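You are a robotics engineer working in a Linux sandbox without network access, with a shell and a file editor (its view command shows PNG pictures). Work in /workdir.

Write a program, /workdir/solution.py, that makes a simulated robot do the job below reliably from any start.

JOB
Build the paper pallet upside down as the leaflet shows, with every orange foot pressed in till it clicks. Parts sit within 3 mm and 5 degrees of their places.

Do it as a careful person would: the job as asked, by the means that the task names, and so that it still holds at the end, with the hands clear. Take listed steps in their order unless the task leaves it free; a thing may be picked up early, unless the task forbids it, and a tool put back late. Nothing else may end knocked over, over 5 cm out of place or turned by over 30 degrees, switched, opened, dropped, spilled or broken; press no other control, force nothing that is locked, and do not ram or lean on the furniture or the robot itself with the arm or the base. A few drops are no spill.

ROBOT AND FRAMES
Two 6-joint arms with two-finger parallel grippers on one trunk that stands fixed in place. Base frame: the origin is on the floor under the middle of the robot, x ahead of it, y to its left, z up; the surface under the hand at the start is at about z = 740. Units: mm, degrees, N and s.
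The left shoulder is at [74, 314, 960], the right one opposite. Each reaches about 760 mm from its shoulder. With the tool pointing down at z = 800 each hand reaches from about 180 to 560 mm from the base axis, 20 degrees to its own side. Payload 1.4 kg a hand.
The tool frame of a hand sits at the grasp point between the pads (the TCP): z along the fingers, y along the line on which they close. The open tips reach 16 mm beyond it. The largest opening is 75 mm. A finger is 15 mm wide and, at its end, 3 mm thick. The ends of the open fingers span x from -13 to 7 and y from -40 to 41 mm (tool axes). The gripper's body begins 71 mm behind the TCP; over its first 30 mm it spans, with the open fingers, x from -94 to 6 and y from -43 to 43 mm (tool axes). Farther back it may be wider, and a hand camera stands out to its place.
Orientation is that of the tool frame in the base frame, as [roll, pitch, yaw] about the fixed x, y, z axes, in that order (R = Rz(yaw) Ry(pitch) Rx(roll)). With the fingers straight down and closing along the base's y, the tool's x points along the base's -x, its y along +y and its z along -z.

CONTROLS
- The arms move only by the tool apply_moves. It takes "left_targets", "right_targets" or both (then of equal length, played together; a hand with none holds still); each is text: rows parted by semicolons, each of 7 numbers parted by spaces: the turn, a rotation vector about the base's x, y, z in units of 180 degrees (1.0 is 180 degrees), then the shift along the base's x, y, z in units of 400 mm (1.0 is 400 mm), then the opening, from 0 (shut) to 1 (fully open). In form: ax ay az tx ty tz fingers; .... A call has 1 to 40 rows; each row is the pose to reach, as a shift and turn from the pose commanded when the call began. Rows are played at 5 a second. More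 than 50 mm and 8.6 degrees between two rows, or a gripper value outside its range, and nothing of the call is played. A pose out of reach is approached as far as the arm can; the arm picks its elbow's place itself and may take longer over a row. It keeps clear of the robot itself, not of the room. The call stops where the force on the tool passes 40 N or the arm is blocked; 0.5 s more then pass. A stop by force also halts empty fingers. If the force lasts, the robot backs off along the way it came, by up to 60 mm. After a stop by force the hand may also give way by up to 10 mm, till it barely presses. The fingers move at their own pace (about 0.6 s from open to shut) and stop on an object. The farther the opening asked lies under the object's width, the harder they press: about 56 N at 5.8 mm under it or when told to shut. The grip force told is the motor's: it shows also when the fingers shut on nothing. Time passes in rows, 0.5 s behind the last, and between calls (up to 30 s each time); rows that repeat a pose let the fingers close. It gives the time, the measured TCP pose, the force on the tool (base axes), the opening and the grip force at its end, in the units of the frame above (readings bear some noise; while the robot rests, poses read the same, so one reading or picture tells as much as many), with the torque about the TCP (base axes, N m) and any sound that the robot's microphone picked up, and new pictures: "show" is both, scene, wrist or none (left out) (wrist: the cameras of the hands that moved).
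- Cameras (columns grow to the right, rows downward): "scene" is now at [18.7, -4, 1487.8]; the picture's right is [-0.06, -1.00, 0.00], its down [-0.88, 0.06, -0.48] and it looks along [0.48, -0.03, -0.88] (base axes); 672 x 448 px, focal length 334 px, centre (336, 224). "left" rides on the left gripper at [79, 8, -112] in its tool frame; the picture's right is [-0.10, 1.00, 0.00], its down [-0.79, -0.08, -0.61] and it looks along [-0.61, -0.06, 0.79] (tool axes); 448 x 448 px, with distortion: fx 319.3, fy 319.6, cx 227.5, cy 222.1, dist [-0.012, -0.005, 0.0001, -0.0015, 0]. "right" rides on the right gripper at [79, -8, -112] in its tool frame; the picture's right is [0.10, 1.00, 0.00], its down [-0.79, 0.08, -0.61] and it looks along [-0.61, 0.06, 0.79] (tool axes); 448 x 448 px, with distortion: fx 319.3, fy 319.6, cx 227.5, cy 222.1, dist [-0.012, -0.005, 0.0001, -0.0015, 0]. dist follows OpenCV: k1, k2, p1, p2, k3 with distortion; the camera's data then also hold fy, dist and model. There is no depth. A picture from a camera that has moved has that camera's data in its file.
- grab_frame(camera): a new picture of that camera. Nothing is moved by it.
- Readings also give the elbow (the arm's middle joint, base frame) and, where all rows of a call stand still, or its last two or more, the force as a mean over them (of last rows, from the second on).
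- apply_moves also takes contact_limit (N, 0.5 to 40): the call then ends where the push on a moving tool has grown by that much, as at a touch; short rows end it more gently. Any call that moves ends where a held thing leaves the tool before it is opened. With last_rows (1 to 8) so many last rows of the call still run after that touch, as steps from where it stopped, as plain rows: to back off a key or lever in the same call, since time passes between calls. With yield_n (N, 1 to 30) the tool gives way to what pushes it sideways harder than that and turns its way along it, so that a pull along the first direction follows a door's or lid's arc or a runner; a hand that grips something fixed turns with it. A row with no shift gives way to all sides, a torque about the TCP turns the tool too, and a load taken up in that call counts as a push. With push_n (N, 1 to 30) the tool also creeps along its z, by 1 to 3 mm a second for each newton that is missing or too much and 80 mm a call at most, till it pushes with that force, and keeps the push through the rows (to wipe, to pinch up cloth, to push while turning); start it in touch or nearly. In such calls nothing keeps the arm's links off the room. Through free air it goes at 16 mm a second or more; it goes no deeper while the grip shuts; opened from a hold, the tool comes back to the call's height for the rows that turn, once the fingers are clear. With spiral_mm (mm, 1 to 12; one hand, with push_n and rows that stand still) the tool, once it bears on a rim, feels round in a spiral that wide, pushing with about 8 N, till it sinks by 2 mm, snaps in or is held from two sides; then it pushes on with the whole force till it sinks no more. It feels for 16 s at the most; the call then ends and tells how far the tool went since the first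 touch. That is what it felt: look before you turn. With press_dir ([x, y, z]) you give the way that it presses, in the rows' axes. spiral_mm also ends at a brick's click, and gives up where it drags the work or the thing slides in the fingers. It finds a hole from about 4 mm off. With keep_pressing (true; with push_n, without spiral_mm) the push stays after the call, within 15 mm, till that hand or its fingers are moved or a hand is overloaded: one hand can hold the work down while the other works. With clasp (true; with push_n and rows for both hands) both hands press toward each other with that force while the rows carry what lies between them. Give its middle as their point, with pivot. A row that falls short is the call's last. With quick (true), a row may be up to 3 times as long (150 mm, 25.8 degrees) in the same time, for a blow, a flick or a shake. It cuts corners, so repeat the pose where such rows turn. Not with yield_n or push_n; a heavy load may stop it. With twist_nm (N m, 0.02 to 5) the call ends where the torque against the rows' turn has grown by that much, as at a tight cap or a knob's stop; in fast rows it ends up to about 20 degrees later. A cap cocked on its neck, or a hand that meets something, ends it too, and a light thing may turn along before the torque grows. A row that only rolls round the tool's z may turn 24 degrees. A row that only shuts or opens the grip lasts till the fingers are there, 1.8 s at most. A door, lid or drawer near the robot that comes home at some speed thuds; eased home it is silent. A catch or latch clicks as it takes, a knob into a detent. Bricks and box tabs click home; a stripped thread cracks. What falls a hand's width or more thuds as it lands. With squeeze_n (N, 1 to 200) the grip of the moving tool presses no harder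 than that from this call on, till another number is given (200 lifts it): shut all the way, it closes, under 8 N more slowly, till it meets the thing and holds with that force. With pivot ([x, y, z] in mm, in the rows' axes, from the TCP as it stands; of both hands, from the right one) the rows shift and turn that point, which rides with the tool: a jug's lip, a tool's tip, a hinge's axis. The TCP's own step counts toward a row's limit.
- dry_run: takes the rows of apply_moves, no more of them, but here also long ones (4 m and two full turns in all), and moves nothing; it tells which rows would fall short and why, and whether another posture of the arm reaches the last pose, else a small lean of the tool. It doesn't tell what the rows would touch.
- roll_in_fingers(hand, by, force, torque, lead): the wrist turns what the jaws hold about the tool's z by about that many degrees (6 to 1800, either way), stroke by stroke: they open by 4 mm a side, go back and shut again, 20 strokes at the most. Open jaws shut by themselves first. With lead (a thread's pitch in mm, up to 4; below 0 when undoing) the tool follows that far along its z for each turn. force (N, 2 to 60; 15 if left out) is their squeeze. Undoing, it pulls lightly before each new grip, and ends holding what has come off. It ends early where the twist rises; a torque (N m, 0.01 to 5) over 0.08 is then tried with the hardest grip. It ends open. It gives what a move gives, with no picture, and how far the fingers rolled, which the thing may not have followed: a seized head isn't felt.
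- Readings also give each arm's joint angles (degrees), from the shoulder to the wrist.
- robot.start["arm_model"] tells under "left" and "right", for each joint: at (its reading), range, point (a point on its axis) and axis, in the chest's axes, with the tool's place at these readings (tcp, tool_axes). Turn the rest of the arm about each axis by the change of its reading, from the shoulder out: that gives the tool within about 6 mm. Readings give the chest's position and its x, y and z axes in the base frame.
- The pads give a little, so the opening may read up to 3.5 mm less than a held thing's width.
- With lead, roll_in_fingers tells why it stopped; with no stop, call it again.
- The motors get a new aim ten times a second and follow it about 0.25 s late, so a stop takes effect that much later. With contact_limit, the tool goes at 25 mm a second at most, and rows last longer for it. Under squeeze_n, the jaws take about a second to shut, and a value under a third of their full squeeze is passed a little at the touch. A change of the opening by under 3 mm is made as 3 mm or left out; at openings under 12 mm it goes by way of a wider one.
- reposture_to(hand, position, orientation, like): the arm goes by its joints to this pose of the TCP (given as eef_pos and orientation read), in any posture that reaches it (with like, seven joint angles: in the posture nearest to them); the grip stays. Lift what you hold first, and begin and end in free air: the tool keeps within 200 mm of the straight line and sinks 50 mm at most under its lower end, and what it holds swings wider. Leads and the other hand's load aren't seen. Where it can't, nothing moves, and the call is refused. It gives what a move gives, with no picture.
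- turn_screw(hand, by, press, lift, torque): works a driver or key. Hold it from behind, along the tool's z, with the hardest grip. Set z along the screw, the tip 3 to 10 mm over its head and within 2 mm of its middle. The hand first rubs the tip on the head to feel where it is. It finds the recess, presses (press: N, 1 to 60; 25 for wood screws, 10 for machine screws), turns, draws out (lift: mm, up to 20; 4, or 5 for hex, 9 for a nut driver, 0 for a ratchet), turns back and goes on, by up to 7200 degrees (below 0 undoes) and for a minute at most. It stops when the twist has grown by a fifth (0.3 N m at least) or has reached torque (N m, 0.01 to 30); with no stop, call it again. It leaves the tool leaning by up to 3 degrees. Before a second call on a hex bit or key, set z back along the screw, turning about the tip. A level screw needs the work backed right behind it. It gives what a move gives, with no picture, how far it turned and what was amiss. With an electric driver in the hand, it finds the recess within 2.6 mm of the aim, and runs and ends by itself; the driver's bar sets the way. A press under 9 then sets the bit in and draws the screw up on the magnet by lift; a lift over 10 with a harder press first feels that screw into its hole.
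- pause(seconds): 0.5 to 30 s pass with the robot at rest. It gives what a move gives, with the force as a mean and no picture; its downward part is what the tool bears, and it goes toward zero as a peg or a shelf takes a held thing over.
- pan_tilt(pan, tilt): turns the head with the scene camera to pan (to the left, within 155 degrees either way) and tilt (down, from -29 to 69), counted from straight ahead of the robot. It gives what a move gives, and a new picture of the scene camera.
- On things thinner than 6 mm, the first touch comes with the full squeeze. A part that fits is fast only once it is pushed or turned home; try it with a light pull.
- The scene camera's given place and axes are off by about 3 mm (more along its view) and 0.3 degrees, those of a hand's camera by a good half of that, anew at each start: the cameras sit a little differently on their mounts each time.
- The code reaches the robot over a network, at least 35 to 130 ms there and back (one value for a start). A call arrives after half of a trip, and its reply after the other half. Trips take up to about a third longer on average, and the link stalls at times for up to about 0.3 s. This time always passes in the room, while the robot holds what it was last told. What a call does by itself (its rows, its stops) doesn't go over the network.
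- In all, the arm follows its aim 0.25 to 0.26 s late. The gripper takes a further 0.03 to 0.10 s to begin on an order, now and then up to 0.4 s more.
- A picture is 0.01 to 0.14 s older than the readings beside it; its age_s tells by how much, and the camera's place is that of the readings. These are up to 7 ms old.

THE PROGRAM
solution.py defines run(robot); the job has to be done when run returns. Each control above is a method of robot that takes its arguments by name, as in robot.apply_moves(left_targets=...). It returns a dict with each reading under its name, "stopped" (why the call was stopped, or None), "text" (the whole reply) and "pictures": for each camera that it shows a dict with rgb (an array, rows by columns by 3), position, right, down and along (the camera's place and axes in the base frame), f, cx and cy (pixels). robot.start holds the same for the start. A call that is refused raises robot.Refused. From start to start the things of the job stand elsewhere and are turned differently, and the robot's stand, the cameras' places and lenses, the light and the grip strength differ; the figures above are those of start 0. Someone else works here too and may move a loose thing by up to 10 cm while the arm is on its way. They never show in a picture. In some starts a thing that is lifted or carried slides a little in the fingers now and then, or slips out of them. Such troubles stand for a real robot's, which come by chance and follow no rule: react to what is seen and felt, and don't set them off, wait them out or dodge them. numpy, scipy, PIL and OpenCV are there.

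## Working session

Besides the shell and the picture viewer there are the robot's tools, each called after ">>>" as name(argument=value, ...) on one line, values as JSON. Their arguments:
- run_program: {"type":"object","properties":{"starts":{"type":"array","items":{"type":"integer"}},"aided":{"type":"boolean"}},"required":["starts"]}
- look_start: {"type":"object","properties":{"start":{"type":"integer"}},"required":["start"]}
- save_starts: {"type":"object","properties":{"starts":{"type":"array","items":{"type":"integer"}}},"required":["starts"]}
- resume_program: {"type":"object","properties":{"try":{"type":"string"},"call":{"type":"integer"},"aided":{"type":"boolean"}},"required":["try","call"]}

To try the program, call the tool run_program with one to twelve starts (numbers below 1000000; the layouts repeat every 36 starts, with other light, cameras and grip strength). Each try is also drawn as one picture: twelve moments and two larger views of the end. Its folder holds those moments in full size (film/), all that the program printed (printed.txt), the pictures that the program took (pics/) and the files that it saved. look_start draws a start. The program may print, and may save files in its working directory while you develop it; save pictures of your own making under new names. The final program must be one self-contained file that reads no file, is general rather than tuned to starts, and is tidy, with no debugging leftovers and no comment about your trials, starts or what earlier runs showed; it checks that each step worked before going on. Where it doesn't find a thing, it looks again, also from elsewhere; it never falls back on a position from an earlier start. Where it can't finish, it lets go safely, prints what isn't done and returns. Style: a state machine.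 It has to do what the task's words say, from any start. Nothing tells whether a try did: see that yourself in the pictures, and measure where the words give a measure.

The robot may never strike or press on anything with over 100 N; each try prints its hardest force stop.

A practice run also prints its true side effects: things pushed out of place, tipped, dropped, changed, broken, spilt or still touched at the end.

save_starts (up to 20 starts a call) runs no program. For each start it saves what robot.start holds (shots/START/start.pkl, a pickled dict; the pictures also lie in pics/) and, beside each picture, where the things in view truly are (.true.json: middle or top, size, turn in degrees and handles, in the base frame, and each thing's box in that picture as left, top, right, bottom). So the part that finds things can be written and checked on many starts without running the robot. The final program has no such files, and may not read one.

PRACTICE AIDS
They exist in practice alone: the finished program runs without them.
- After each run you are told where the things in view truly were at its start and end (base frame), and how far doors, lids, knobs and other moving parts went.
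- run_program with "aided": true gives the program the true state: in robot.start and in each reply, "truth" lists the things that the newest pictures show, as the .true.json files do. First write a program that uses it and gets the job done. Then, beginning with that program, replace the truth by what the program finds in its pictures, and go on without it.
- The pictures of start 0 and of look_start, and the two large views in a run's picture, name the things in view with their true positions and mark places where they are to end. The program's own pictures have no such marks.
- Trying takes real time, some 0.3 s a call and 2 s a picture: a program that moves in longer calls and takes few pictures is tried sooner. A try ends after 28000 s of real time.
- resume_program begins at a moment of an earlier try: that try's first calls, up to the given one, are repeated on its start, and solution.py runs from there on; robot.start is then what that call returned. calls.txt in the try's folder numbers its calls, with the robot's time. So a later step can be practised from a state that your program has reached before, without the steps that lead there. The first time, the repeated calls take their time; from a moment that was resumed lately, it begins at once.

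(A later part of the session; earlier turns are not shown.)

>>> run_program(starts=[53,51,59,60,63,44,46,52,39,36,50,54], aided=true)

```text
start 53: the program ran to its end; ended at 759 s after 386 calls; force stops 0; side effects: none; picture: runs/025_start53/film.png
truly, at the start (base frame, mm): pallet deck middle [447.0, 52.0, 750.0], turned -5.0 degrees; pallet core middle [470.0, 335.0, 770.0], turned -90.0 degrees; pallet core middle [223.0, 294.0, 770.0], turned -98.0 degrees; pallet core middle [298.0, 533.0, 770.0], turned -16.0 degrees; pallet core middle [391.0, 292.0, 770.0], turned -111.0 degrees; pallet core middle [521.0, 409.0, 770.0], turned 9.0 degrees; pallet core middle [307.0, 307.0, 770.0], turned -62.0 degrees; pallet runner middle [466.0, -168.0, 748.0], turned -92.0 degrees; pallet runner middle [472.0, -332.0, 748.0], turned -81.0 degrees; pallet foot middle [337.0, 415.0, 761.0], turned 94.0 degrees; pallet foot middle [634.0, 323.0, 761.0], turned 158.0 degrees; pallet foot middle [425.0, 551.0, 761.0], turned -75.0 degrees; pallet foot middle [648.0, 454.0, 761.0], turned -123.0 degrees; pallet foot middle [579.0, 322.0, 761.0], turned -8.0 degrees; pallet foot middle [499.0, 482.0, 761.0], turned 164.0 degrees
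truly, at the end (base frame, mm): pallet deck middle [433.0, 45.0, 750.0], turned -4.0 degrees; pallet core middle [425.0, -65.0, 780.0], turned -150.0 degrees; pallet core middle [599.0, 145.0, 780.0], turned 7.0 degrees; pallet core middle [265.0, -54.0, 780.0], turned -119.0 degrees; pallet core middle [441.0, 155.0, 780.0], turned -127.0 degrees; pallet core middle [545.0, 147.0, 781.0], turned -89.0 degrees; pallet core middle [280.0, 165.0, 780.0], turned -153.0 degrees; pallet runner middle [466.0, -168.0, 748.0], turned -92.0 degrees; pallet runner middle [472.0, -332.0, 748.0], turned -81.0 degrees; pallet runner middle [439.0, -474.0, 748.0], turned 110.0 degrees; pallet foot middle [337.0, 415.0, 761.0], turned 94.0 degrees; pallet foot middle [634.0, 323.0, 761.0], turned 158.0 degrees; pallet foot middle [425.0, 551.0, 761.0], turned -75.0 degrees; pallet foot middle [648.0, 454.0, 761.0], turned -123.0 degrees; pallet foot middle [579.0, 322.0, 761.0], turned -8.0 degrees; pallet foot middle [499.0, 482.0, 761.0], turned 164.0 degrees
Trouble: the left arm stopped: out of reach
Trouble: the left arm stopped: out of reach
Trouble: the left arm stopped: out of reach
Trouble: a runner does not sit in its place
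Not done: 1 of the core parts not in place, 3 of the runner parts not in place, 6 of the foot parts not in place, 6 feet not clicked in
calls 386 robot s 759.0 real s 480 cpu 54

start 51: the program ran to its end; ended at 1219 s after 651 calls; force stops 0; side effects: none; picture: runs/025_start51/film.png
truly, at the start (base frame, mm): pallet deck middle [452.0, -13.0, 750.0], turned 5.0 degrees; pallet core middle [248.0, 449.0, 770.0], turned -92.0 degrees; pallet core middle [506.0, 221.0, 770.0], turned 63.0 degrees; pallet core middle [246.0, 380.0, 770.0], turned -54.0 degrees; pallet core middle [475.0, 293.0, 770.0], turned 11.0 degrees; pallet core middle [467.0, 401.0, 770.0], turned -135.0 degrees; pallet core middle [284.0, 269.0, 770.0], turned -101.0 degrees; pallet runner middle [406.0, -295.0, 748.0], turned -86.0 degrees; pallet runner middle [425.0, -381.0, 748.0], turned -90.0 degrees; pallet runner middle [415.0, -533.0, 748.0], turned -121.0 degrees; pallet foot middle [361.0, 385.0, 761.0], turned 112.0 degrees; pallet foot middle [503.0, 466.0, 761.0], turned -74.0 degrees; pallet foot middle [361.0, 245.0, 761.0], turned 126.0 degrees; pallet foot middle [640.0, 249.0, 761.0], turned -3.0 degrees; pallet foot middle [586.0, 341.0, 781.0], turned -78.0 degrees; pallet foot middle [672.0, 397.0, 761.0], turned -178.0 degrees
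truly, at the end (base frame, mm): pallet deck middle [435.0, -3.0, 750.0], turned 5.0 degrees; pallet core middle [425.0, 106.0, 780.0], turned 35.0 degrees; pallet core middle [585.0, 120.0, 780.0], turned 50.0 degrees; pallet core middle [604.0, -99.0, 780.0], turned -176.0 degrees; pallet core middle [285.0, -127.0, 780.0], turned -3.0 degrees; pallet core middle [444.0, -113.0, 780.0], turned 118.0 degrees; pallet core middle [266.0, 92.0, 780.0], turned -101.0 degrees; pallet runner middle [275.0, -18.0, 812.0], turned 5.0 degrees; pallet runner middle [595.0, 11.0, 812.0], turned 5.0 degrees; pallet runner middle [435.0, -3.0, 812.0], turned 5.0 degrees; pallet foot middle [285.0, -127.0, 791.0], turned 92.0 degrees; pallet foot middle [266.0, 93.0, 791.0], turned 147.0 degrees; pallet foot middle [444.0, -113.0, 791.0], turned 136.0 degrees; pallet foot middle [584.0, 120.0, 791.0], turned -166.0 degrees; pallet foot middle [425.0, 106.0, 791.0], turned -109.0 degrees; pallet foot middle [604.0, -99.0, 791.0], turned 126.0 degrees
Trouble: the left arm stopped: out of reach
Trouble: a core is gone from before the fingers
The pallet is built, and all six feet clicked.
calls 651 robot s 1218.7 real s 815 cpu 59

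start 59: the program ran to its end; ended at 1204 s after 677 calls; force stops 0; side effects: none; picture: runs/025_start59/film.png
truly, at the start (base frame, mm): pallet deck middle [453.0, 0.0, 750.0], turned 177.0 degrees; pallet core middle [275.0, 249.0, 770.0], turned 121.0 degrees; pallet core middle [286.0, 342.0, 770.0], turned -9.0 degrees; pallet core middle [398.0, 503.0, 770.0], turned 5.0 degrees; pallet core middle [421.0, 375.0, 770.0], turned 174.0 degrees; pallet core middle [368.0, 306.0, 770.0], turned -89.0 degrees; pallet core middle [624.0, 208.0, 770.0], turned 74.0 degrees; pallet runner middle [548.0, -305.0, 748.0], turned -90.0 degrees; pallet runner middle [424.0, -388.0, 748.0], turned -89.0 degrees; pallet foot middle [277.0, 470.0, 761.0], turned -148.0 degrees; pallet foot middle [467.0, 246.0, 761.0], turned 113.0 degrees; pallet foot middle [672.0, 425.0, 761.0], turned 112.0 degrees; pallet foot middle [548.0, 464.0, 761.0], turned -37.0 degrees; pallet foot middle [523.0, 351.0, 761.0], turned 82.0 degrees; pallet foot middle [636.0, 314.0, 761.0], turned -53.0 degrees
truly, at the end (base frame, mm): pallet deck middle [420.0, -1.0, 750.0], turned 177.0 degrees; pallet core middle [584.0, 101.0, 780.0], turned -111.0 degrees; pallet core middle [414.0, -110.0, 780.0], turned -83.0 degrees; pallet core middle [425.0, 110.0, 780.0], turned -161.0 degrees; pallet core middle [575.0, -119.0, 780.0], turned 21.0 degrees; pallet runner middle [579.0, -8.0, 812.0], turned -2.0 degrees; pallet runner middle [419.0, 0.0, 812.0], turned -3.0 degrees; pallet runner middle [260.0, 6.0, 812.0], turned -3.0 degrees; pallet foot middle [414.0, -111.0, 791.0], turned 79.0 degrees; pallet foot middle [585.0, 101.0, 791.0], turned 81.0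 degrees; pallet foot middle [574.0, -119.0, 791.0], turned 52.0 degrees; pallet foot middle [265.0, 116.0, 791.0], turned 53.0 degrees; pallet foot middle [254.0, -103.0, 791.0], turned 59.0 degrees; pallet foot middle [425.0, 109.0, 791.0], turned 156.0 degrees
Trouble: the right arm stopped: out of reach
Trouble: a runner does not go in
Trouble: a runner does not go in
Trouble: a foot does not sit in its place
The pallet is built, and all six feet clicked.
calls 677 robot s 1203.7 real s 898 cpu 70

start 60: the program ran to its end; ended at 1208 s after 664 calls; force stops 0; side effects: none; picture: runs/025_start60/film.png
truly, at the start (base frame, mm): pallet deck middle [442.0, -54.0, 750.0], turned -177.0 degrees; pallet core middle [416.0, 270.0, 770.0], turned -127.0 degrees; pallet core middle [290.0, 366.0, 770.0], turned 45.0 degrees; pallet core middle [348.0, 450.0, 770.0], turned -66.0 degrees; pallet core middle [326.0, 255.0, 770.0], turned -17.0 degrees; pallet core middle [483.0, 179.0, 770.0], turned -23.0 degrees; pallet core middle [321.0, 155.0, 770.0], turned -166.0 degrees; pallet runner middle [461.0, -294.0, 748.0], turned 87.0 degrees; pallet runner middle [395.0, -384.0, 748.0], turned -90.0 degrees; pallet foot middle [277.0, 255.0, 761.0], turned 18.0 degrees; pallet foot middle [533.0, 345.0, 761.0], turned -81.0 degrees; pallet foot middle [546.0, 499.0, 761.0], turned 141.0 degrees; pallet foot middle [572.0, 243.0, 761.0], turned 146.0 degrees; pallet foot middle [684.0, 361.0, 761.0], turned -13.0 degrees; pallet foot middle [436.0, 506.0, 761.0], turned 174.0 degrees
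truly, at the end (base frame, mm): pallet deck middle [427.0, -45.0, 750.0], turned -177.0 degrees; pallet core middle [421.0, 65.0, 780.0], turned -126.0 degrees; pallet core middle [594.0, -145.0, 780.0], turned -44.0 degrees; pallet core middle [581.0, 75.0, 780.0], turned -32.0 degrees; pallet core middle [433.0, -155.0, 780.0], turned 137.0 degrees; pallet runner middle [427.0, -45.0, 812.0], turned -176.0 degrees; pallet runner middle [268.0, -54.0, 812.0], turned 3.0 degrees; pallet runner middle [587.0, -35.0, 812.0], turned 4.0 degrees; pallet foot middle [274.0, -164.0, 791.0], turned -143.0 degrees; pallet foot middle [261.0, 55.0, 791.0], turned 25.0 degrees; pallet foot middle [593.0, -145.0, 791.0], turned 107.0 degrees; pallet foot middle [580.0, 74.0, 791.0], turned 146.0 degrees; pallet foot middle [434.0, -155.0, 791.0], turned 23.0 degrees; pallet foot middle [421.0, 65.0, 791.0], turned 102.0 degrees
Trouble: the left arm stopped: out of reach
The pallet is built, and all six feet clicked.
calls 664 robot s 1208.4 real s 795 cpu 53

start 63: the program ran to its end; ended at 923 s after 500 calls; force stops 0; side effects: none; picture: runs/025_start63/film.png
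truly, at the start (base frame, mm): pallet deck middle [375.0, -87.0, 750.0], turned 176.0 degrees; pallet core middle [224.0, 390.0, 770.0], turned 15.0 degrees; pallet core middle [348.0, 200.0, 770.0], turned -179.0 degrees; pallet core middle [259.0, 167.0, 770.0], turned -16.0 degrees; pallet core middle [309.0, 457.0, 770.0], turned -76.0 degrees; pallet core middle [237.0, 315.0, 770.0], turned -150.0 degrees; pallet core middle [401.0, 127.0, 770.0], turned 35.0 degrees; pallet runner middle [523.0, -309.0, 748.0], turned -96.0 degrees; pallet runner middle [349.0, -413.0, 748.0], turned 86.0 degrees; pallet foot middle [577.0, 315.0, 761.0], turned -144.0 degrees; pallet foot middle [421.0, 370.0, 761.0], turned 158.0 degrees; pallet foot middle [540.0, 457.0, 761.0], turned -10.0 degrees; pallet foot middle [365.0, 513.0, 761.0], turned 172.0 degrees; pallet foot middle [570.0, 139.0, 761.0], turned -10.0 degrees; pallet foot middle [336.0, 306.0, 761.0], turned 55.0 degrees
truly, at the end (base frame, mm): pallet deck middle [400.0, -103.0, 750.0], turned 177.0 degrees; pallet core middle [234.0, -203.0, 780.0], turned -1.0 degrees; pallet core middle [247.0, 16.0, 780.0], turned 36.0 degrees; pallet core middle [393.0, -212.0, 780.0], turned -61.0 degrees; pallet core middle [406.0, 7.0, 780.0], turned -161.0 degrees; pallet core middle [566.0, -1.0, 780.0], turned 144.0 degrees; pallet core middle [554.0, -221.0, 780.0], turned -9.0 degrees; pallet runner middle [241.0, -93.0, 812.0], turned -3.0 degrees; pallet runner middle [399.0, -102.0, 812.0], turned 176.0 degrees; pallet runner middle [560.0, -111.0, 812.0], turned -4.0 degrees; pallet foot middle [394.0, -212.0, 791.0], turned 108.0 degrees; pallet foot middle [406.0, 7.0, 791.0], turned -172.0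 degrees; pallet foot middle [246.0, 16.0, 791.0], turned 146.0 degrees; pallet foot middle [234.0, -203.0, 791.0], turned 35.0 degrees; pallet foot middle [566.0, -2.0, 791.0], turned -179.0 degrees; pallet foot middle [553.0, -221.0, 791.0], turned 65.0 degrees
Trouble: a runner is gone from before the fingers
Trouble: a foot does not sit in its place
The pallet is built, and all six feet clicked.
calls 500 robot s 923.1 real s 634 cpu 36

start 44: the program ran to its end; ended at 1265 s after 652 calls; force stops 0; side effects: none; picture: runs/025_start44/film.png
truly, at the start (base frame, mm): pallet deck middle [525.0, -30.0, 750.0], turned -90.0 degrees; pallet core middle [336.0, 51.0, 770.0], turned -86.0 degrees; pallet core middle [375.0, 307.0, 770.0], turned 69.0 degrees; pallet core middle [420.0, 474.0, 770.0], turned 155.0 degrees; pallet core middle [704.0, 220.0, 770.0], turned -68.0 degrees; pallet core middle [352.0, 464.0, 770.0], turned -177.0 degrees; pallet core middle [486.0, 234.0, 770.0], turned -28.0 degrees; pallet runner middle [485.0, -293.0, 748.0], turned -93.0 degrees; pallet runner middle [535.0, -388.0, 748.0], turned -85.0 degrees; pallet foot middle [463.0, 391.0, 761.0], turned 101.0 degrees; pallet foot middle [569.0, 370.0, 761.0], turned 26.0 degrees; pallet foot middle [572.0, 238.0, 761.0], turned 136.0 degrees; pallet foot middle [731.0, 102.0, 761.0], turned 179.0 degrees; pallet foot middle [707.0, 313.0, 761.0], turned -20.0 degrees; pallet foot middle [721.0, 434.0, 761.0], turned 65.0 degrees
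truly, at the end (base frame, mm): pallet deck middle [485.0, -30.0, 750.0], turned -91.0 degrees; pallet core middle [595.0, -31.0, 780.0], turned -14.0 degrees; pallet runner middle [485.0, -29.0, 812.0], turned -90.0 degrees; pallet runner middle [487.0, 130.0, 812.0], turned -91.0 degrees; pallet runner middle [482.0, -190.0, 812.0], turned 89.0 degrees; pallet foot middle [375.0, -28.0, 791.0], turned -52.0 degrees; pallet foot middle [372.0, -188.0, 791.0], turned 59.0 degrees; pallet foot middle [377.0, 132.0, 791.0], turned 95.0 degrees; pallet foot middle [595.0, -31.0, 791.0], turned 137.0 degrees; pallet foot middle [592.0, -191.0, 791.0], turned 2.0 degrees; pallet foot middle [597.0, 129.0, 791.0], turned 164.0 degrees
The pallet is built, and all six feet clicked.
calls 652 robot s 1265.1 real s 842 cpu 81

start 46: the program ran to its end; ended at 1069 s after 577 calls; force stops 0; side effects: none; picture: runs/025_start46/film.png
truly, at the start (base frame, mm): pallet deck middle [504.0, 17.0, 750.0], turned -90.0 degrees; pallet core middle [577.0, 345.0, 770.0], turned -130.0 degrees; pallet core middle [303.0, 178.0, 770.0], turned -177.0 degrees; pallet core middle [349.0, 444.0, 770.0], turned -23.0 degrees; pallet core middle [362.0, 356.0, 770.0], turned 12.0 degrees; pallet core middle [784.0, 305.0, 770.0], turned -1.0 degrees; pallet core middle [351.0, 539.0, 770.0], turned 95.0 degrees; pallet runner middle [475.0, -241.0, 748.0], turned -86.0 degrees; pallet runner middle [517.0, -341.0, 748.0], turned -91.0 degrees; pallet foot middle [565.0, 432.0, 761.0], turned 123.0 degrees; pallet foot middle [438.0, 489.0, 761.0], turned -124.0 degrees; pallet foot middle [723.0, 503.0, 761.0], turned 44.0 degrees; pallet foot middle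 [638.0, 279.0, 761.0], turned 70.0 degrees; pallet foot middle [546.0, 561.0, 761.0], turned 126.0 degrees; pallet foot middle [465.0, 325.0, 761.0], turned -178.0 degrees
truly, at the end (base frame, mm): pallet deck middle [481.0, 51.0, 750.0], turned -90.0 degrees; pallet core middle [592.0, 51.0, 780.0], turned -47.0 degrees; pallet core middle [592.0, -109.0, 780.0], turned -39.0 degrees; pallet runner middle [482.0, 51.0, 812.0], turned -90.0 degrees; pallet runner middle [482.0, 212.0, 812.0], turned -90.0 degrees; pallet runner middle [482.0, -109.0, 812.0], turned -90.0 degrees; pallet foot middle [591.0, -109.0, 791.0], turned 129.0 degrees; pallet foot middle [591.0, 51.0, 791.0], turned 96.0 degrees; pallet foot middle [371.0, 52.0, 791.0], turned -125.0 degrees; pallet foot middle [592.0, 211.0, 791.0], turned 121.0 degrees; pallet foot middle [372.0, 212.0, 791.0], turned -145.0 degrees; pallet foot middle [371.0, -108.0, 791.0], turned 34.0 degrees
Trouble: a core is gone from before the fingers
The pallet is built, and all six feet clicked.
calls 577 robot s 1068.5 real s 730 cpu 53

start 52: the program ran to its end; ended at 1105 s after 600 calls; force stops 0; side effects: none; picture: runs/025_start52/film.png
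truly, at the start (base frame, mm): pallet deck middle [491.0, 19.0, 750.0], turned -84.0 degrees; pallet core middle [355.0, 293.0, 770.0], turned 102.0 degrees; pallet core middle [366.0, 409.0, 770.0], turned -22.0 degrees; pallet core middle [284.0, 452.0, 770.0], turned 79.0 degrees; pallet core middle [270.0, 232.0, 770.0], turned -63.0 degrees; pallet core middle [280.0, 374.0, 770.0], turned -87.0 degrees; pallet runner middle [425.0, -242.0, 748.0], turned -90.0 degrees; pallet runner middle [425.0, -323.0, 748.0], turned -87.0 degrees; pallet foot middle [550.0, 485.0, 761.0], turned -124.0 degrees; pallet foot middle [450.0, 309.0, 761.0], turned 113.0 degrees; pallet foot middle [437.0, 420.0, 781.0], turned -84.0 degrees; pallet foot middle [730.0, 336.0, 761.0], turned -92.0 degrees; pallet foot middle [449.0, 532.0, 761.0], turned 69.0 degrees; pallet foot middle [624.0, 330.0, 761.0], turned -140.0 degrees
truly, at the end (base frame, mm): pallet deck middle [491.0, 19.0, 750.0], turned -84.0 degrees; pallet core middle [617.0, -129.0, 780.0], turned -118.0 degrees; pallet core middle [600.0, 31.0, 780.0], turned 159.0 degrees; pallet runner middle [491.0, 19.0, 812.0], turned -84.0 degrees; pallet runner middle [508.0, -140.0, 812.0], turned -84.0 degrees; pallet runner middle [475.0, 178.0, 812.0], turned -84.0 degrees; pallet foot middle [397.0, -151.0, 791.0], turned 98.0 degrees; pallet foot middle [584.0, 190.0, 791.0], turned 168.0 degrees; pallet foot middle [616.0, -129.0, 791.0], turned -171.0 degrees; pallet foot middle [600.0, 30.0, 791.0], turned 179.0 degrees; pallet foot middle [365.0, 167.0, 791.0], turned 127.0 degrees; pallet foot middle [381.0, 8.0, 791.0], turned 105.0 degrees
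Trouble: the left arm stopped: stopped in row 6 (left hand): the held thing left the tool; the commanded pose is now the measured one
The pallet is built, and all six feet clicked.
calls 600 robot s 1104.9 real s 745 cpu 60

start 39: the program ran to its end; ended at 914 s after 502 calls; force stops 1, the hardest at 40 N; side effects: none; picture: runs/025_start39/film.png
truly, at the start (base frame, mm): pallet deck middle [443.0, 127.0, 750.0], turned -94.0 degrees; pallet core middle [315.0, 396.0, 770.0], turned 161.0 degrees; pallet core middle [318.0, 526.0, 770.0], turned -128.0 degrees; pallet core middle [526.0, 554.0, 770.0], turned 146.0 degrees; pallet core middle [408.0, 672.0, 770.0], turned 113.0 degrees; pallet core middle [570.0, 676.0, 770.0], turned -161.0 degrees; pallet core middle [428.0, 434.0, 770.0], turned 5.0 degrees; pallet runner middle [467.0, -142.0, 748.0], turned -90.0 degrees; pallet runner middle [508.0, -239.0, 748.0], turned -89.0 degrees; pallet runner middle [583.0, -360.0, 748.0], turned 84.0 degrees; pallet foot middle [537.0, 396.0, 761.0], turned 10.0 degrees; pallet foot middle [536.0, 468.0, 781.0], turned -90.0 degrees; pallet foot middle [701.0, 404.0, 761.0], turned -94.0 degrees; pallet foot middle [402.0, 548.0, 761.0], turned 149.0 degrees; pallet foot middle [681.0, 558.0, 761.0], turned 42.0 degrees; pallet foot middle [608.0, 474.0, 781.0], turned -110.0 degrees
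truly, at the end (base frame, mm): pallet deck middle [443.0, 127.0, 750.0], turned -94.0 degrees; pallet core middle [345.0, 296.0, 780.0], turned 140.0 degrees; pallet core middle [564.0, 279.0, 780.0], turned 70.0 degrees; pallet core middle [541.0, -39.0, 780.0], turned 130.0 degrees; pallet runner middle [454.0, 287.0, 812.0], turned -94.0 degrees; pallet runner middle [432.0, -31.0, 812.0], turned -94.0 degrees; pallet runner middle [444.0, 128.0, 812.0], turned 86.0 degrees; pallet foot middle [345.0, 295.0, 791.0], turned 121.0 degrees; pallet foot middle [333.0, 135.0, 791.0], turned -139.0 degrees; pallet foot middle [541.0, -40.0, 791.0], turned 156.0 degrees; pallet foot middle [564.0, 279.0, 791.0], turned 122.0 degrees; pallet foot middle [553.0, 120.0, 791.0], turned 147.0 degrees; pallet foot middle [322.0, -24.0, 791.0], turned -166.0 degrees
Trouble: the left arm stopped: stopped in row 4 (left hand): the force on the tool passed its limit at 40 N (the readings are from after the stop); the commanded pose is now the measured one
Trouble: a foot lies otherwise than planned
The pallet is built, and all six feet clicked.
calls 502 robot s 914.0 real s 614 cpu 40

start 36: the program ran to its end; ended at 1016 s after 549 calls; force stops 0; side effects: none; picture: runs/025_start36/film.png
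truly, at the start (base frame, mm): pallet deck middle [468.0, -40.0, 750.0], turned -93.0 degrees; pallet core middle [314.0, 221.0, 770.0], turned 81.0 degrees; pallet core middle [288.0, 304.0, 770.0], turned 159.0 degrees; pallet core middle [381.0, 387.0, 770.0], turned 161.0 degrees; pallet core middle [370.0, 297.0, 770.0], turned -54.0 degrees; pallet core middle [478.0, 524.0, 770.0], turned -45.0 degrees; pallet core middle [548.0, 345.0, 770.0], turned -180.0 degrees; pallet runner middle [432.0, -293.0, 748.0], turned -90.0 degrees; pallet runner middle [464.0, -391.0, 748.0], turned -89.0 degrees; pallet foot middle [514.0, 221.0, 781.0], turned -81.0 degrees; pallet foot middle [764.0, 262.0, 761.0], turned -40.0 degrees; pallet foot middle [448.0, 383.0, 761.0], turned 170.0 degrees; pallet foot middle [587.0, 256.0, 761.0], turned -177.0 degrees; pallet foot middle [764.0, 421.0, 761.0], turned 125.0 degrees; pallet foot middle [661.0, 462.0, 761.0], turned 138.0 degrees
truly, at the end (base frame, mm): pallet deck middle [469.0, -39.0, 750.0], turned -93.0 degrees; pallet core middle [579.0, -45.0, 780.0], turned 172.0 degrees; pallet runner middle [461.0, -198.0, 812.0], turned -93.0 degrees; pallet runner middle [470.0, -39.0, 812.0], turned -93.0 degrees; pallet runner middle [478.0, 120.0, 812.0], turned 87.0 degrees; pallet foot middle [367.0, 126.0, 791.0], turned -101.0 degrees; pallet foot middle [571.0, -205.0, 791.0], turned 10.0 degrees; pallet foot middle [587.0, 115.0, 791.0], turned -165.0 degrees; pallet foot middle [351.0, -194.0, 791.0], turned 102.0 degrees; pallet foot middle [579.0, -45.0, 791.0], turned 98.0 degrees; pallet foot middle [359.0, -34.0, 791.0], turned 14.0 degrees
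Trouble: the left arm stopped: out of reach
The pallet is built, and all six feet clicked.
calls 549 robot s 1015.5 real s 706 cpu 43

start 50: the program ran to its end; ended at 686 s after 347 calls; force stops 0; side effects: none; picture: runs/025_start50/film.png
truly, at the start (base frame, mm): pallet deck middle [475.0, -80.0, 750.0], turned -90.0 degrees; pallet core middle [270.0, 61.0, 770.0], turned -72.0 degrees; pallet core middle [443.0, 335.0, 770.0], turned -83.0 degrees; pallet core middle [298.0, 368.0, 770.0], turned 91.0 degrees; pallet core middle [468.0, 184.0, 770.0], turned 170.0 degrees; pallet core middle [369.0, 329.0, 770.0], turned 19.0 degrees; pallet core middle [545.0, 236.0, 770.0], turned -91.0 degrees; pallet runner middle [451.0, -353.0, 748.0], turned -90.0 degrees; pallet runner middle [561.0, -443.0, 748.0], turned 91.0 degrees; pallet foot middle [361.0, 195.0, 761.0], turned -115.0 degrees; pallet foot middle [484.0, 479.0, 761.0], turned -106.0 degrees; pallet foot middle [530.0, 319.0, 761.0], turned 133.0 degrees; pallet foot middle [670.0, 200.0, 761.0], turned -118.0 degrees; pallet foot middle [682.0, 297.0, 761.0], turned 15.0 degrees; pallet foot middle [761.0, 372.0, 761.0], turned -10.0 degrees
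truly, at the end (base frame, mm): pallet deck middle [473.0, -76.0, 750.0], turned -91.0 degrees; pallet core middle [353.0, -214.0, 784.0], turned -164.0 degrees; pallet core middle [364.0, -75.0, 780.0], turned -140.0 degrees; pallet core middle [366.0, 85.0, 780.0], turned -146.0 degrees; pallet core middle [586.0, 83.0, 780.0], turned 140.0 degrees; pallet core middle [586.0, -236.0, 784.0], turned 173.0 degrees; pallet core middle [565.0, -39.0, 781.0], turned -177.0 degrees; pallet runner middle [474.0, -76.0, 811.0], turned -91.0 degrees; pallet runner middle [435.0, -449.0, 748.0], turned -71.0 degrees; pallet runner middle [476.0, 84.0, 812.0], turned 89.0 degrees; pallet foot middle [361.0, 195.0, 761.0], turned -115.0 degrees; pallet foot middle [484.0, 479.0, 761.0], turned -106.0 degrees; pallet foot middle [530.0, 319.0, 761.0], turned 133.0 degrees; pallet foot middle [670.0, 200.0, 761.0], turned -118.0 degrees; pallet foot middle [682.0, 297.0, 761.0], turned 15.0 degrees; pallet foot middle [761.0, 372.0, 761.0], turned -10.0 degrees
Trouble: a runner is gone from before the fingers
Trouble: the right arm stopped: stopped in row 18 (right hand): the arm was blocked; the commanded pose is now the measured one
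Trouble: the fingers missed a runner
Trouble: the right arm stopped: stopped in row 14 (right hand): the arm was blocked; the commanded pose is now the measured one
Trouble: the right arm stopped: stopped in row 16 (right hand): the arm was blocked; the commanded pose is now the measured one
Not done: 1 of the core parts not in place, 1 of the runner parts not in place, 6 of the foot parts not in place, 6 feet not clicked in
calls 347 robot s 686.0 real s 441 cpu 32

start 54: the program ran to its end; ended at 1001 s after 527 calls; force stops 0; side effects: none; picture: runs/025_start54/film.png
truly, at the start (base frame, mm): pallet deck middle [526.0, -91.0, 750.0], turned -87.0 degrees; pallet core middle [345.0, 199.0, 770.0], turned -169.0 degrees; pallet core middle [555.0, 341.0, 770.0], turned -84.0 degrees; pallet core middle [488.0, 447.0, 770.0], turned 178.0 degrees; pallet core middle [661.0, 287.0, 770.0], turned -73.0 degrees; pallet core middle [428.0, 193.0, 770.0], turned 85.0 degrees; pallet core middle [648.0, 183.0, 770.0], turned -93.0 degrees; pallet runner middle [540.0, -351.0, 748.0], turned -92.0 degrees; pallet runner middle [525.0, -431.0, 748.0], turned -90.0 degrees; pallet runner middle [531.0, -558.0, 748.0], turned 71.0 degrees; pallet foot middle [574.0, 452.0, 761.0], turned 175.0 degrees; pallet foot middle [353.0, 430.0, 761.0], turned -26.0 degrees; pallet foot middle [389.0, 346.0, 761.0], turned 99.0 degrees; pallet foot middle [725.0, 451.0, 761.0], turned 128.0 degrees; pallet foot middle [772.0, 206.0, 761.0], turned 96.0 degrees; pallet foot middle [504.0, 211.0, 761.0], turned 146.0 degrees
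truly, at the end (base frame, mm): pallet deck middle [486.0, -93.0, 750.0], turned -88.0 degrees; pallet core middle [371.0, 63.0, 780.0], turned 161.0 degrees; pallet core middle [382.0, -256.0, 780.0], turned -167.0 degrees; pallet core middle [591.0, 71.0, 780.0], turned 140.0 degrees; pallet core middle [597.0, -89.0, 780.0], turned -106.0 degrees; pallet core middle [377.0, -96.0, 780.0], turned 51.0 degrees; pallet runner middle [481.0, 67.0, 812.0], turned -88.0 degrees; pallet runner middle [487.0, -92.0, 812.0], turned -88.0 degrees; pallet runner middle [492.0, -252.0, 812.0], turned 92.0 degrees; pallet foot middle [590.0, 71.0, 791.0], turned 122.0 degrees; pallet foot middle [376.0, -96.0, 791.0], turned 164.0 degrees; pallet foot middle [382.0, -256.0, 791.0], turned 62.0 degrees; pallet foot middle [601.0, -248.0, 791.0], turned 58.0 degrees; pallet foot middle [800.0, 267.0, 761.0], turned 46.0 degrees; pallet foot middle [370.0, 63.0, 791.0], turned 38.0 degrees
Not done: 1 of the foot parts not in place, 1 feet not clicked in
calls 527 robot s 1000.4 real s 673 cpu 48
```

```bash
cd /workdir && cat dev/lg.py; python dev/lg.py 025_start53 0 75 | cut -c1-220 | head -90
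```

```text
# compact seat log:  lg.py RUN [from] [to]
import sys,re
L=open(sys.argv[1]+'/log.txt').read().splitlines(); a=int(sys.argv[2]) if len(sys.argv)>2 else 0; b=int(sys.argv[3]) if len(sys.argv)>3 else 1e9
sq=lambda s:re.sub(r'\[ ','[',re.sub(r'\s+',' ',s)).replace('.0,',',').replace('.0]',']').replace('. ',' ').replace(' ]',']')
for i,l in enumerate(L):
    m=re.match(r'(\d+) ',l)
    if not m: print(l); continue
    if not a<=int(m.group(1))<=b: continue
    if re.search('PLAN|TROUBLE|PRESSED|CALL|tight|lost|refound|found in|hover|peck| way |down|again|Error',l):
        l=re.sub(r' error .*','',l); t=L[i+1] if i+1<len(L) and 'truth' in L[i+1] else ''
        t=re.search(r'truth (\[.*?\]) tilt (\d+) mine-truth (\[.*?\])',t)
        print(sq(l+(' | T%s t%s e%s'%t.groups() if t else ''))[:230])Traceback (most recent call last):
  File "/workdir/dev/lg.py", line 3, in <module>
    L=open(sys.argv[1]+'/log.txt').read().splitlines(); a=int(sys.argv[2]) if len(sys.argv)>2 else 0; b=int(sys.argv[3]) if len(sys.argv)>3 else 1e9
      ~~~~^^^^^^^^^^^^^^^^^^^^^^^^
FileNotFoundError: [Errno 2] No such file or directory: '025_start53/log.txt'
```

```bash
cd /workdir && grep -n -E "PULL|pulled|TROUBLE|deck " runs/025_start53/log.txt | cut -c1-170 | head -40; python dev/lg.py runs/025_start53 0 130 | head -70
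```

```text
3:4 deck 0.003507661181686217 1.0
28:18 PULL left [279.4 -47.1 763.9] [-34.9 -19.5   0. ] 1.7
33:24 TROUBLE the left arm stopped: out of reach
36:27 deck 12.838641081375215 1.0
39:27 PULL right [269.  -51.1 763.7] [-17.4  -9.9   0. ] 2.1
43:33    pulled 10.067828440828087 [-8.5 -5.4 -1.6] [ 3.5  2.5 -0.7]
44:34    pulled 2.9369829139707813 [-1.2 -3.8 -3.8] [ 4.6  2.3 -0.8]
46:38 deck 9.856052191222489 1.0
49:38 PULL left [280.4 158.6 763.5] [-15.4  12.8   0. ] 1.8
54:44 TROUBLE the left arm stopped: out of reach
57:47 deck 1.8087975294809837 1.0
60:47 PULL left [278.9 160.3 763.5] [-15.4  12.8   0. ] 1.8
65:53 TROUBLE the left arm stopped: out of reach
68:56 deck 1.9698834009748225 1.0
88:68       truth [277.0, 174.0, 800.0] tilt 11 mine-truth [-0.2 -1.1 -1.7] my tilt 10.9 deck [423.0, 43.0] -5.0
92:70       truth [274.0, 170.0, 800.0] tilt 11 mine-truth [ 0.2 -0.8 -1.6] my tilt 11.4 deck [423.0, 43.0] -5.0
96:72       truth [273.0, 166.0, 780.0] tilt 0 mine-truth [-0.8 -1.2 -3.4] my tilt 1.2 deck [423.0, 43.0] -5.0
100:75       truth [273.0, 166.0, 780.0] tilt 0 mine-truth [ 0.4  0.5 -0.3] my tilt 0.0 deck [423.0, 43.0] -5.0
102:77 deck 1.605715605979725 1.0
123:89       truth [437.0, 163.0, 800.0] tilt 11 mine-truth [-0.4 -2.3 -2.5] my tilt 10.9 deck [423.0, 43.0] -5.0
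128:91       truth [434.0, 156.0, 802.0] tilt 12 mine-truth [-0.3 -2.4 -2.8] my tilt 11.6 deck [423.0, 43.0] -5.0
133:93       truth [433.0, 153.0, 780.0] tilt 1 mine-truth [-1.3 -1.6 -3.6] my tilt 0.4 deck [423.0, 43.0] -5.0
137:96       truth [433.0, 153.0, 780.0] tilt 0 mine-truth [ 1.2 -0.6 -0.3] my tilt 0.0 deck [423.0, 43.0] -5.0
139:98 deck 0.18665873800182453 1.0
159:110       truth [255.0, -45.0, 801.0] tilt 12 mine-truth [ 0.5 -1.8 -1.7] my tilt 12.0 deck [423.0, 43.0] -5.0
163:112       truth [252.0, -46.0, 799.0] tilt 12 mine-truth [ 1.2 -1.5 -1.3] my tilt 12.2 deck [423.0, 43.0] -5.0
167:114       truth [253.0, -51.0, 780.0] tilt 1 mine-truth [ 0.3 -2.3 -2.2] my tilt 0.7 deck [423.0, 43.0] -5.0
171:117       truth [253.0, -52.0, 780.0] tilt 0 mine-truth [-0.5  0.4 -0.1] my tilt 0.0 deck [423.0, 43.0] -5.0
173:119 deck 0.7150919150510333 1.0
194:131       truth [412.0, -59.0, 800.0] tilt 13 mine-truth [ 0.4 -1.3 -1.2] my tilt 12.3 deck [423.0, 43.0] -5.0
199:133       truth [408.0, -64.0, 799.0] tilt 12 mine-truth [ 0.7 -1.8 -1. ] my tilt 11.7 deck [423.0, 43.0] -5.0
204:135       truth [412.0, -66.0, 780.0] tilt 1 mine-truth [-0.3 -1.6 -0.8] my tilt 0.7 deck [423.0, 43.0] -5.0
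208:138       truth [412.0, -66.0, 780.0] tilt 0 mine-truth [ 0.7 -0.6 -0.1] my tilt 0.0 deck [423.0, 43.0] -5.0
210:140 deck 0.5826950788393788 1.0
231:152       truth [588.0, 145.0, 800.0] tilt 13 mine-truth [ 2.9 -1.5 -0.5] my tilt 11.9 deck [423.0, 43.0] -5.0
236:154       truth [585.0, 140.0, 798.0] tilt 12 mine-truth [ 3.3 -1.5 -0.8] my tilt 11.9 deck [423.0, 43.0] -5.0
241:156       truth [591.0, 138.0, 780.0] tilt 1 mine-truth [ 4.7 -1.4 -2.3] my tilt 0.8 deck [423.0, 43.0] -5.0
245:159       truth [591.0, 138.0, 780.0] tilt 0 mine-truth [ 1.4 -0.7 -0.2] my tilt 0.0 deck [423.0, 43.0] -5.0
247:161 deck 0.6785538829075648 1.0
269:177 deck 0.7239402254662934 1.0
24 CALL apply_moves {} {'left hand out of reach, approached as far as the arm can': "row 13 (row 13: the arm would meet the robot's body; short by 9.0 mm and 2.0 degrees)"}
24 TROUBLE the left arm stopped: out of reach
44 CALL apply_moves {} {'left hand out of reach, approached as far as the arm can': "row 10 (row 10: the arm would meet the robot's body; short by 7.0 mm and 0.0 degrees)"}
44 TROUBLE the left arm stopped: out of reach
53 CALL apply_moves {} {'left hand out of reach, approached as far as the arm can': "row 10 (row 10: the arm would meet the robot's body; short by 7.0 mm and 0.0 degrees)"}
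53 TROUBLE the left arm stopped: out of reach
56 PLAN core left [307.8 305 770] -> [273.6 164.4 780] slot a16 l0 s0 k0 0.0
66 way [0.3 1 0] [1 0.1 0]
68 hover 0 miss [2.2 2.8 0.3 1 -0.4 0] | T[277, 174, 800] t11 e[-0.2 -1.1 -1.7]
70 hover 1 miss [-0.5 -1.1 0.4 0.5 -0.3 0] | T[274, 170, 800] t11 e[0.2 -0.8 -1.6]
72 peck 1 [-1.7 -2.6 -3.4 -1 0.5 0] [-3.4 -3.4] [-1.5 2.7 2.1] | T[273, 166, 780] t0 e[-0.8 -1.2 -3.4]
77 PLAN core left [392.1 289.5 770] -> [433 150 780.] slot a16 l0 s0 k0 0.1
87 way [0.3 1 0] [1 0 0.]
89 hover 0 miss [2.6 5.1 -0.5 1 -0.4 0] | T[437, 163, 800] t11 e[-0.4 -2.3 -2.5]
91 hover 1 miss [-0.3 -2.3 1.3 0.3 -0.3 0] | T[434, 156, 802] t12 e[-0.3 -2.4 -2.8]
93 peck 1 [-1.3 -1.1 -3.6 -0.4 0.1 0] [-3.6 -3.6] [-4.1 2.2 0.2] | T[433, 153, 780] t1 e[-1.3 -1.6 -3.6]
98 PLAN core left [299.2 531.9 770] -> [253.4 -54.5 780] slot a16 l-8 s0 k0 0.1
108 way [-0.1 1 0] [0.9 0.4 -0.1]
110 hover 0 miss [2.4 1.5 1.4 0.1 -0.2 0] | T[255, -45, 801] t12 e[0.5 -1.8 -1.7]
112 hover 1 miss [-0.1 0.7 -0.2 -0.2 0.2 -0] | T[252, -46, 799] t12 e[1.2 -1.5 -1.3]
114 peck 1 [-0 -1.9 -2.2 -0.7 0.1 -0] [-2.2 -2.2] [-1.9 3.9 0.2] | T[253, -51, 780] t1 e[0.3 -2.3 -2.2]
119 PLAN core left [471.1 331.8 770] -> [412.9 -68.9 780] slot a16 l-16 s0 k0 0.2
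129 way [-0.8 0.6 0] [0.9 -0.2 -0.3]
```

```bash
cd /workdir && for r in 51 59 60 63 44 46 54 36; do echo == $r; grep -E "PULL|pulled|TROUBLE|CALL" runs/025_start$r/log.txt | cut -c1-260 | head -12; done
```

```text
== 51
18 PULL left [283.8  75.7 763.7] [-34.8  19.8   0. ] 1.2
24    CALL apply_moves {} {'left hand out of reach, approached as far as the arm can': "row 15 (row 15: the arm would meet the robot's body; short by 4.0 mm and 0.0 degrees)"}
24 TROUBLE the left arm stopped: out of reach
50 TROUBLE a core is gone from before the fingers
599    CALL apply_moves {} {'heard': 'snap'}
608    CALL apply_moves {} {'heard': 'snap'}
617    CALL apply_moves {} {'heard': 'snap'}
629    CALL apply_moves {} {'heard': 'snap'}
638    CALL apply_moves {} {'heard': 'snap'}
647    CALL apply_moves {} {'heard': 'snap'}
== 59
18 PULL right [288.3 -95.  763.7] [-34.  -21.1   0. ] 1.4
24    pulled 17.846537222550683 [-14.5 -10.4  -3.4] [3.5 1.8 1.1]
25    CALL apply_moves {} {'right hand out of reach, approached as far as the arm can': "row 4 (row 4: the arm would meet the robot's body; short by 6.0 mm and 1.0 degrees)"}
25 TROUBLE the right arm stopped: out of reach
28 PULL left [278.1 106.6 763.7] [-15.9  12.1   0. ] 1.2
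34    pulled 13.278393451753299 [-9.9  8.9 -3.6] [ 4.  -1.5  0.3]
35    pulled -1.5937318669652365 [ 1.7 -0.4 -4. ] [ 3.7 -2.2  0.6]
252 TROUBLE a runner does not go in
341 TROUBLE a runner does not go in
612 TROUBLE a foot does not sit in its place
625    CALL apply_moves {} {'heard': 'snap'}
633    CALL apply_moves {} {'heard': 'snap'}
== 60
18 PULL left [277.6  44.7 763.7] [-34.2  20.7   0. ] 1.3
24    CALL apply_moves {} {'left hand out of reach, approached as far as the arm can': "row 14 (row 14: the arm would meet the robot's body; short by 4.0 mm and 0.0 degrees)"}
24 TROUBLE the left arm stopped: out of reach
613    CALL apply_moves {} {'heard': 'snap'}
623    CALL apply_moves {} {'heard': 'snap'}
632    CALL apply_moves {} {'heard': 'snap'}
642    CALL apply_moves {} {'heard': 'snap'}
652    CALL apply_moves {} {'heard': 'snap'}
660    CALL apply_moves {} {'heard': 'snap'}
== 63
18 PULL right [ 529. -206.  764.] [ 23.6 -18.6   0. ] 0.9
24    pulled 5.5119305660834135 [ 2.6 -5.5 -5. ] [-7.8 -0.5  2.6]
25    pulled 3.1034316934901005 [ 1.1 -3.6 -4.9] [-8.   1.1  2.4]
161 TROUBLE a runner is gone from before the fingers
339 TROUBLE a foot does not sit in its place
449    CALL apply_moves {} {'heard': 'snap'}
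459    CALL apply_moves {} {'heard': 'snap'}
468    CALL apply_moves {} {'heard': 'snap'}
476    CALL apply_moves {} {'heard': 'snap'}
486    CALL apply_moves {} {'heard': 'snap'}
496    CALL apply_moves {} {'heard': 'snap'}
== 44
18 PULL right [418.5 -24.7 764. ] [-40.    0.1   0. ] 2.0
24    pulled 10.740749533990877 [-10.7  -3.   -4.6] [ 5.   2.  -0.9]
25    pulled -0.6854675654808776 [ 0.7 -3.1 -6.6] [ 4.1  1.3 -0.3]
596    CALL apply_moves {} {'heard': 'snap'}
608    CALL apply_moves {} {'heard': 'snap'}
618    CALL apply_moves {} {'heard': 'snap'}
629    CALL apply_moves {} {'heard': 'snap'}
639    CALL apply_moves {} {'heard': 'snap'}
648    CALL apply_moves {} {'heard': 'snap'}
== 46
18 PULL left [400.1 175.2 763.7] [-22.4  33.1   0. ] 1.0
24    pulled 12.822027082657275 [-11.1   7.9  -4.2] [ 3.2 -3.5  1.2]
25    pulled -5.23027967020105 [ 0.5 -6.  -3.5] [ 3.7 -2.8  0.2]
49 TROUBLE a core is gone from before the fingers
526    CALL apply_moves {} {'heard': 'snap'}
535    CALL apply_moves {} {'heard': 'snap'}
544    CALL apply_moves {} {'heard': 'snap'}
555    CALL apply_moves {} {'heard': 'snap'}
565    CALL apply_moves {} {'heard': 'snap'}
573    CALL apply_moves {} {'heard': 'snap'}
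== 54
18 PULL right [418.4 -97.3 763.9] [-40.   -1.9   0. ] 0.5
24    pulled 17.044624119002158 [-16.9  -3.9  -7.8] [4.3 1.  0.3]
25    pulled -4.73001430788758 [ 4.9 -2.7 -7.9] [5.  0.9 0.7]
486    CALL apply_moves {} {'heard': 'snap'}
496    CALL apply_moves {} {'heard': 'snap'}
505    CALL apply_moves {} {'heard': 'snap'}
514    CALL apply_moves {} {'heard': 'snap'}
523    CALL apply_moves {} {'heard': 'snap'}
== 36
125    CALL apply_moves {} {'left hand out of reach, approached as far as the arm can': "row 1 (row 1: the arm can't take that pose from this posture; short by 0.0 mm and 3.0 degrees)"}
125 TROUBLE the left arm stopped: out of reach
492    CALL apply_moves {} {'heard': 'snap'}
504    CALL apply_moves {} {'heard': 'snap'}
514    CALL apply_moves {} {'heard': 'snap'}
527    CALL apply_moves {} {'heard': 'snap'}
537    CALL apply_moves {} {'heard': 'snap'}
545    CALL apply_moves {} {'heard': 'snap'}
```

```bash
cd /workdir && python dev/lg.py runs/025_start53 160 400 | cut -c1-200 | head -90
```

```text
161 PLAN core left [222.9 291.3 770] -> [343.1 47.4 790] a16 l8 s0 k0 1.1
169 == set_down
169 tight way -3.8
173 down [-0.6 -0.7 0.3 0.6 -0.8 -0.4] -0.1
177 PLAN core right [342.5 46.7 790] -> [572.2 -83.8 780] slot a16 l-32 s0 k0 0.6
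184 again [-0 0.9 -0.2]
189 way [-1 -0.2 0] [0.8 0.2 -0.5]
191 hover 0 miss [0.2 2 0.7 -0 0.4 0] | T[566, -80, 800] t12 e[3.2 0.3 -1.3]
193 peck 0 [3 2.4 -1.2 -0.1 -1.1 -0] [-1.1 -1.2] [-6.7 -2.3 1.3] | T[572, -79, 781] t1 e[3.1 0.1 -2.2]
198 PLAN runner right [474 -509.6 748] -> [582.2 26.3 812] slot a-90 l-45 s0 k0 6.1
210 way [-1 0.1 -0] [-0.1 1 -0.1]
214 hover 0 miss [-27.6 -15.1 -50.3 1.4 7.4 -0.9] | T[532, 15, 769] t2 e[23.4 0 5.8]
216 hover 1 miss [7.1 9.8 28.5 1.3 -0.8 1.5] | T[591, 38, 858] t10 e[5.9 2.9 -4.5]
218 hover 2 miss [3.9 2 1.7 1 -0.7 -0.2] | T[587, 29, 829] t9 e[6.7 4.1 -2.3]
220 hover 3 miss [2.5 -0.1 0.3 -0.1 -0.2 0.4] | T[586, 27, 827] t9 e[6.4 4.2 -1.7]
222 hover 4 miss [0.9 0.9 0.1 0.7 -0.4 -0.4] | T[584, 27, 827] t9 e[6.8 5.1 -1.9]
226 peck 4 [-19.8 7.4 -11.6 2 1.5 0.5] [-7.9 -15.2] [5 1 2.1] | T[568, 29, 807] t2 e[4.4 11.2 -6.6]
231 TROUBLE a runner does not sit in its place
234 lost core [585.4 -76.7 780] seated [44.1] [10.8]
234 PLAN runner right [556.5 24.3 791.1] -> [440 -478 748.] a0 l-45 s0 k0 2.2
242 == set_down
246 down [1.6 -1.4 0.2 -0.3 -0.2 -0.2] -0.3
250 lost core [599.4 141.4 780] seated [60.7] [10.4]
250 PLAN core right [616.5 -81.9 782] -> [506.7 -52.6 790] a16 l56 s0 k0 3.8
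260 == set_down
264 down [2.7 0.6 3 -0.1 -1.8 0.2] 2.4
266 down [1.6 0.5 -0.7 0.5 -0.9 0.1] -1.1
270 PLAN core left [508.3 -52.1 790] -> [600.2 141.5 780] slot a16 l-32 s0 k0 0.6
280 way [0.7 0.7 0] [-0.4 0.9 0.2]
282 hover 0 miss [0.1 1 -0.7 0.8 0.9 -0.1] | T[600, 149, 798] t168 e[3.2 -1.8 -0.8]
284 peck 0 [0.4 -0.4 0.1 -0.6 -0.4 0] [0.1 0.1] [5.7 -1.4 -0.6] | T[599, 145, 780] t179 e[1.6 -1.8 0.1]
```

```bash
cd /workdir && python dev/lg.py runs/025_start50 95 400 | cut -c1-200 | head -100
```

```text
95 hover 0 miss [0.9 2 -0.1 0.3 -1 0.1] | T[580, 85, 798] t12 e[2.2 -0.8 -0.3]
97 hover 1 miss [-0.7 0.1 0.3 0.3 0.3 0] | T[579, 83, 799] t11 e[2.3 -0.8 -0.7]
99 peck 1 [3.9 0.2 -1.1 -1.3 -0.7 -0] [-1.1 -1.2] [-6.8 3.2 -0.4] | T[585, 82, 780] t1 e[3.7 -1.6 -1.1]
104 PLAN core left [544.5 239.7 770] -> [584.2 -76.9 780] slot a16 l-48 s0 k0 1.1
114 way [-0.8 -0.6 0] [0.2 -1 -0.2]
116 hover 0 miss [4 4.1 1.4 0.1 0.4 0] | T[584, -77, 800] t11 e[2.1 -1 -0.6]
118 hover 1 miss [-1.7 0.3 -2.9 0.1 0.6 0] | T[578, -80, 795] t11 e[2.6 -1.8 0.1]
120 peck 1 [2.4 -0.3 0.3 -0.1 -0.4 0] [0.3 0.3] [-7.8 4.7 -0.2] | T[585, -79, 781] t1 e[2.4 -1.2 -0.7]
125 PLAN core left [369.3 331.4 770] -> [384.5 1.8 790] a16 l-16 s0 k0 1.1
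133 == set_down
137 down [0.8 1.7 -0.1 0.4 -0.3 0.4] -0.3
141 PLAN core right [385.4 3.6 790] -> [584.9 -237.9 780] slot a16 l-24 s0 k0 0.5
151 way [-1 -0.2 0] [0.9 -0.1 -0.4]
153 hover 0 miss [-14.7 -0.3 -5.1 0.3 7.9 0.2] | T[568, -241, 794] t4 e[3 -0 -0.6]
155 hover 1 miss [11.6 3.7 10.3 0 0.4 0] | T[591, -237, 808] t11 e[2.4 0.1 0.3]
157 hover 2 miss [4.3 0.7 4.1 -0.2 -1.3 -0] | T[582, -240, 802] t12 e[3.2 0.2 -0.2]
159 hover 3 miss [1.1 0.6 1.4 -0.2 0.7 0] | T[580, -240, 800] t10 e[3 0.1 -0.6]
161 peck 3 [4.3 0.9 -1.3 0.6 1 -0] [-1.3 -1.3] [-6.1 -1.1 1.1] | T[584, -239, 780] t1 e[4.4 -0 -1.3]
166 PLAN runner right [561.9 -439.6 748] -> [474.6 82.4 812] slot a-30 l-36 s0 k0 2.6
173 again [-0.5 -0.3 0.3]
178 way [-0 -1 -0.] [0 -1 -0.]
180 hover 0 miss [2.4 -3.9 1.9 0.2 -0.4 -0.4] | T[478, 74, 827] t8 e[-0.6 1 -0.1]
182 hover 1 miss [-0.1 -2.2 -2 -0.1 0.5 -0.5] | T[476, 76, 823] t8 e[-1 0.4 0]
184 hover 2 miss [1 0.7 1.1 -0.1 0.5 -0.2] | T[477, 79, 826] t8 e[-1 0.3 0.1]
186 peck 2 [0.8 -0.1 4 0.7 -0.2 -0.1] [3.6 4.4] [-4.3 -5.6 1.9] | T[477, 81, 816] t1 e[-0.3 -0.2 -0]
188 hover 3 miss [0.7 0.1 1.9 -0 -0.2 0] | T[479, 78, 826] t8 e[-0.7 0.7 0.9]
190 peck 3 [1.5 -1 5 0.1 -0.1 0.1] [4.7 5.2] [-6.6 -6.6 1.9] | T[478, 80, 817] t0 e[-0.5 -0.1 -0]
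192 hover 4 miss [0.3 1.4 0.8 0.2 0 0.3] | T[475, 80, 825] t8 e[-0.9 0 0.8]
194 hover 5 miss [0.5 0.2 -0.2 -0.2 0.3 0] | T[475, 79, 824] t8 e[-0.8 -0.2 0.8]
196 peck 5 [-1 -0.6 1 0.5 0 -0.3] [1 1.] [-4.3 -6.8 0.7] | T[477, 81, 812] t1 e[-1.8 -0.7 1]
201 PLAN runner right [452 -351.2 748] -> [474.8 -76.9 812] slot a-45 l-18 s0 k0 1.9
208 again [3.5 -0.2 0.7]
213 way [0 1 0.] [-0 1 0.]
215 hover 0 miss [-0.4 -2.9 -0.1 0.4 -0.6 0.1] | T[474, -81, 825] t7 e[0.8 0.5 -0.1]
217 hover 1 miss [0.4 -0.8 -0.9 -0.1 0.5 -0.1] | T[475, -79, 824] t8 e[0.8 0.8 0.1]
219 peck 1 [0.6 0.8 0.2 0.2 -0.3 0] [-0.3 0.8] [4 3.6 0.3] | T[475, -80, 812] t0 e[0.9 1 0.2]
224 PLAN runner right [558.2 -584.5 748] -> [474.1 -237.1 812] slot a-15 l-45 s0 k0 4.2
232 TROUBLE a runner is gone from before the fingers
234 CALL apply_moves {} {'stopped': 'stopped in row 18 (right hand): the arm was blocked; the commanded pose is now the measured one'}
234 TROUBLE the right arm stopped: stopped in row 18 (right hand): the arm was blocked; the commanded pose is now the measured one
235 PLAN runner right [558.8 -585.8 748] -> [474.1 -237.1 812] slot a-90 l-36 s0 k0 5.9
246 again [0.1 1.1 -20.4]
249 TROUBLE the fingers missed a runner
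251 CALL apply_moves {} {'stopped': 'stopped in row 14 (right hand): the arm was blocked; the commanded pose is now the measured one', 'right hand out of reach, approached as far as the arm can': 'row
251 TROUBLE the right arm stopped: stopped in row 14 (right hand): the arm was blocked; the commanded pose is now the measured one
252 PLAN runner right [558.8 -585.8 748] -> [474.1 -237.1 812] slot a-30 l-45 s0 k0 7.3
261 again [8.1 -4.4 -11.6]
265 CALL apply_moves {} {'stopped': 'stopped in row 16 (right hand): the arm was blocked; the commanded pose is now the measured one'}
265 TROUBLE the right arm stopped: stopped in row 16 (right hand): the arm was blocked; the commanded pose is now the measured one
270 down [-2.1 1.9 1.3 0.4 -0.1 0.4] 0.6
274 lost core [362.1 -233.1 780] seated [47.4] [8.7]
```

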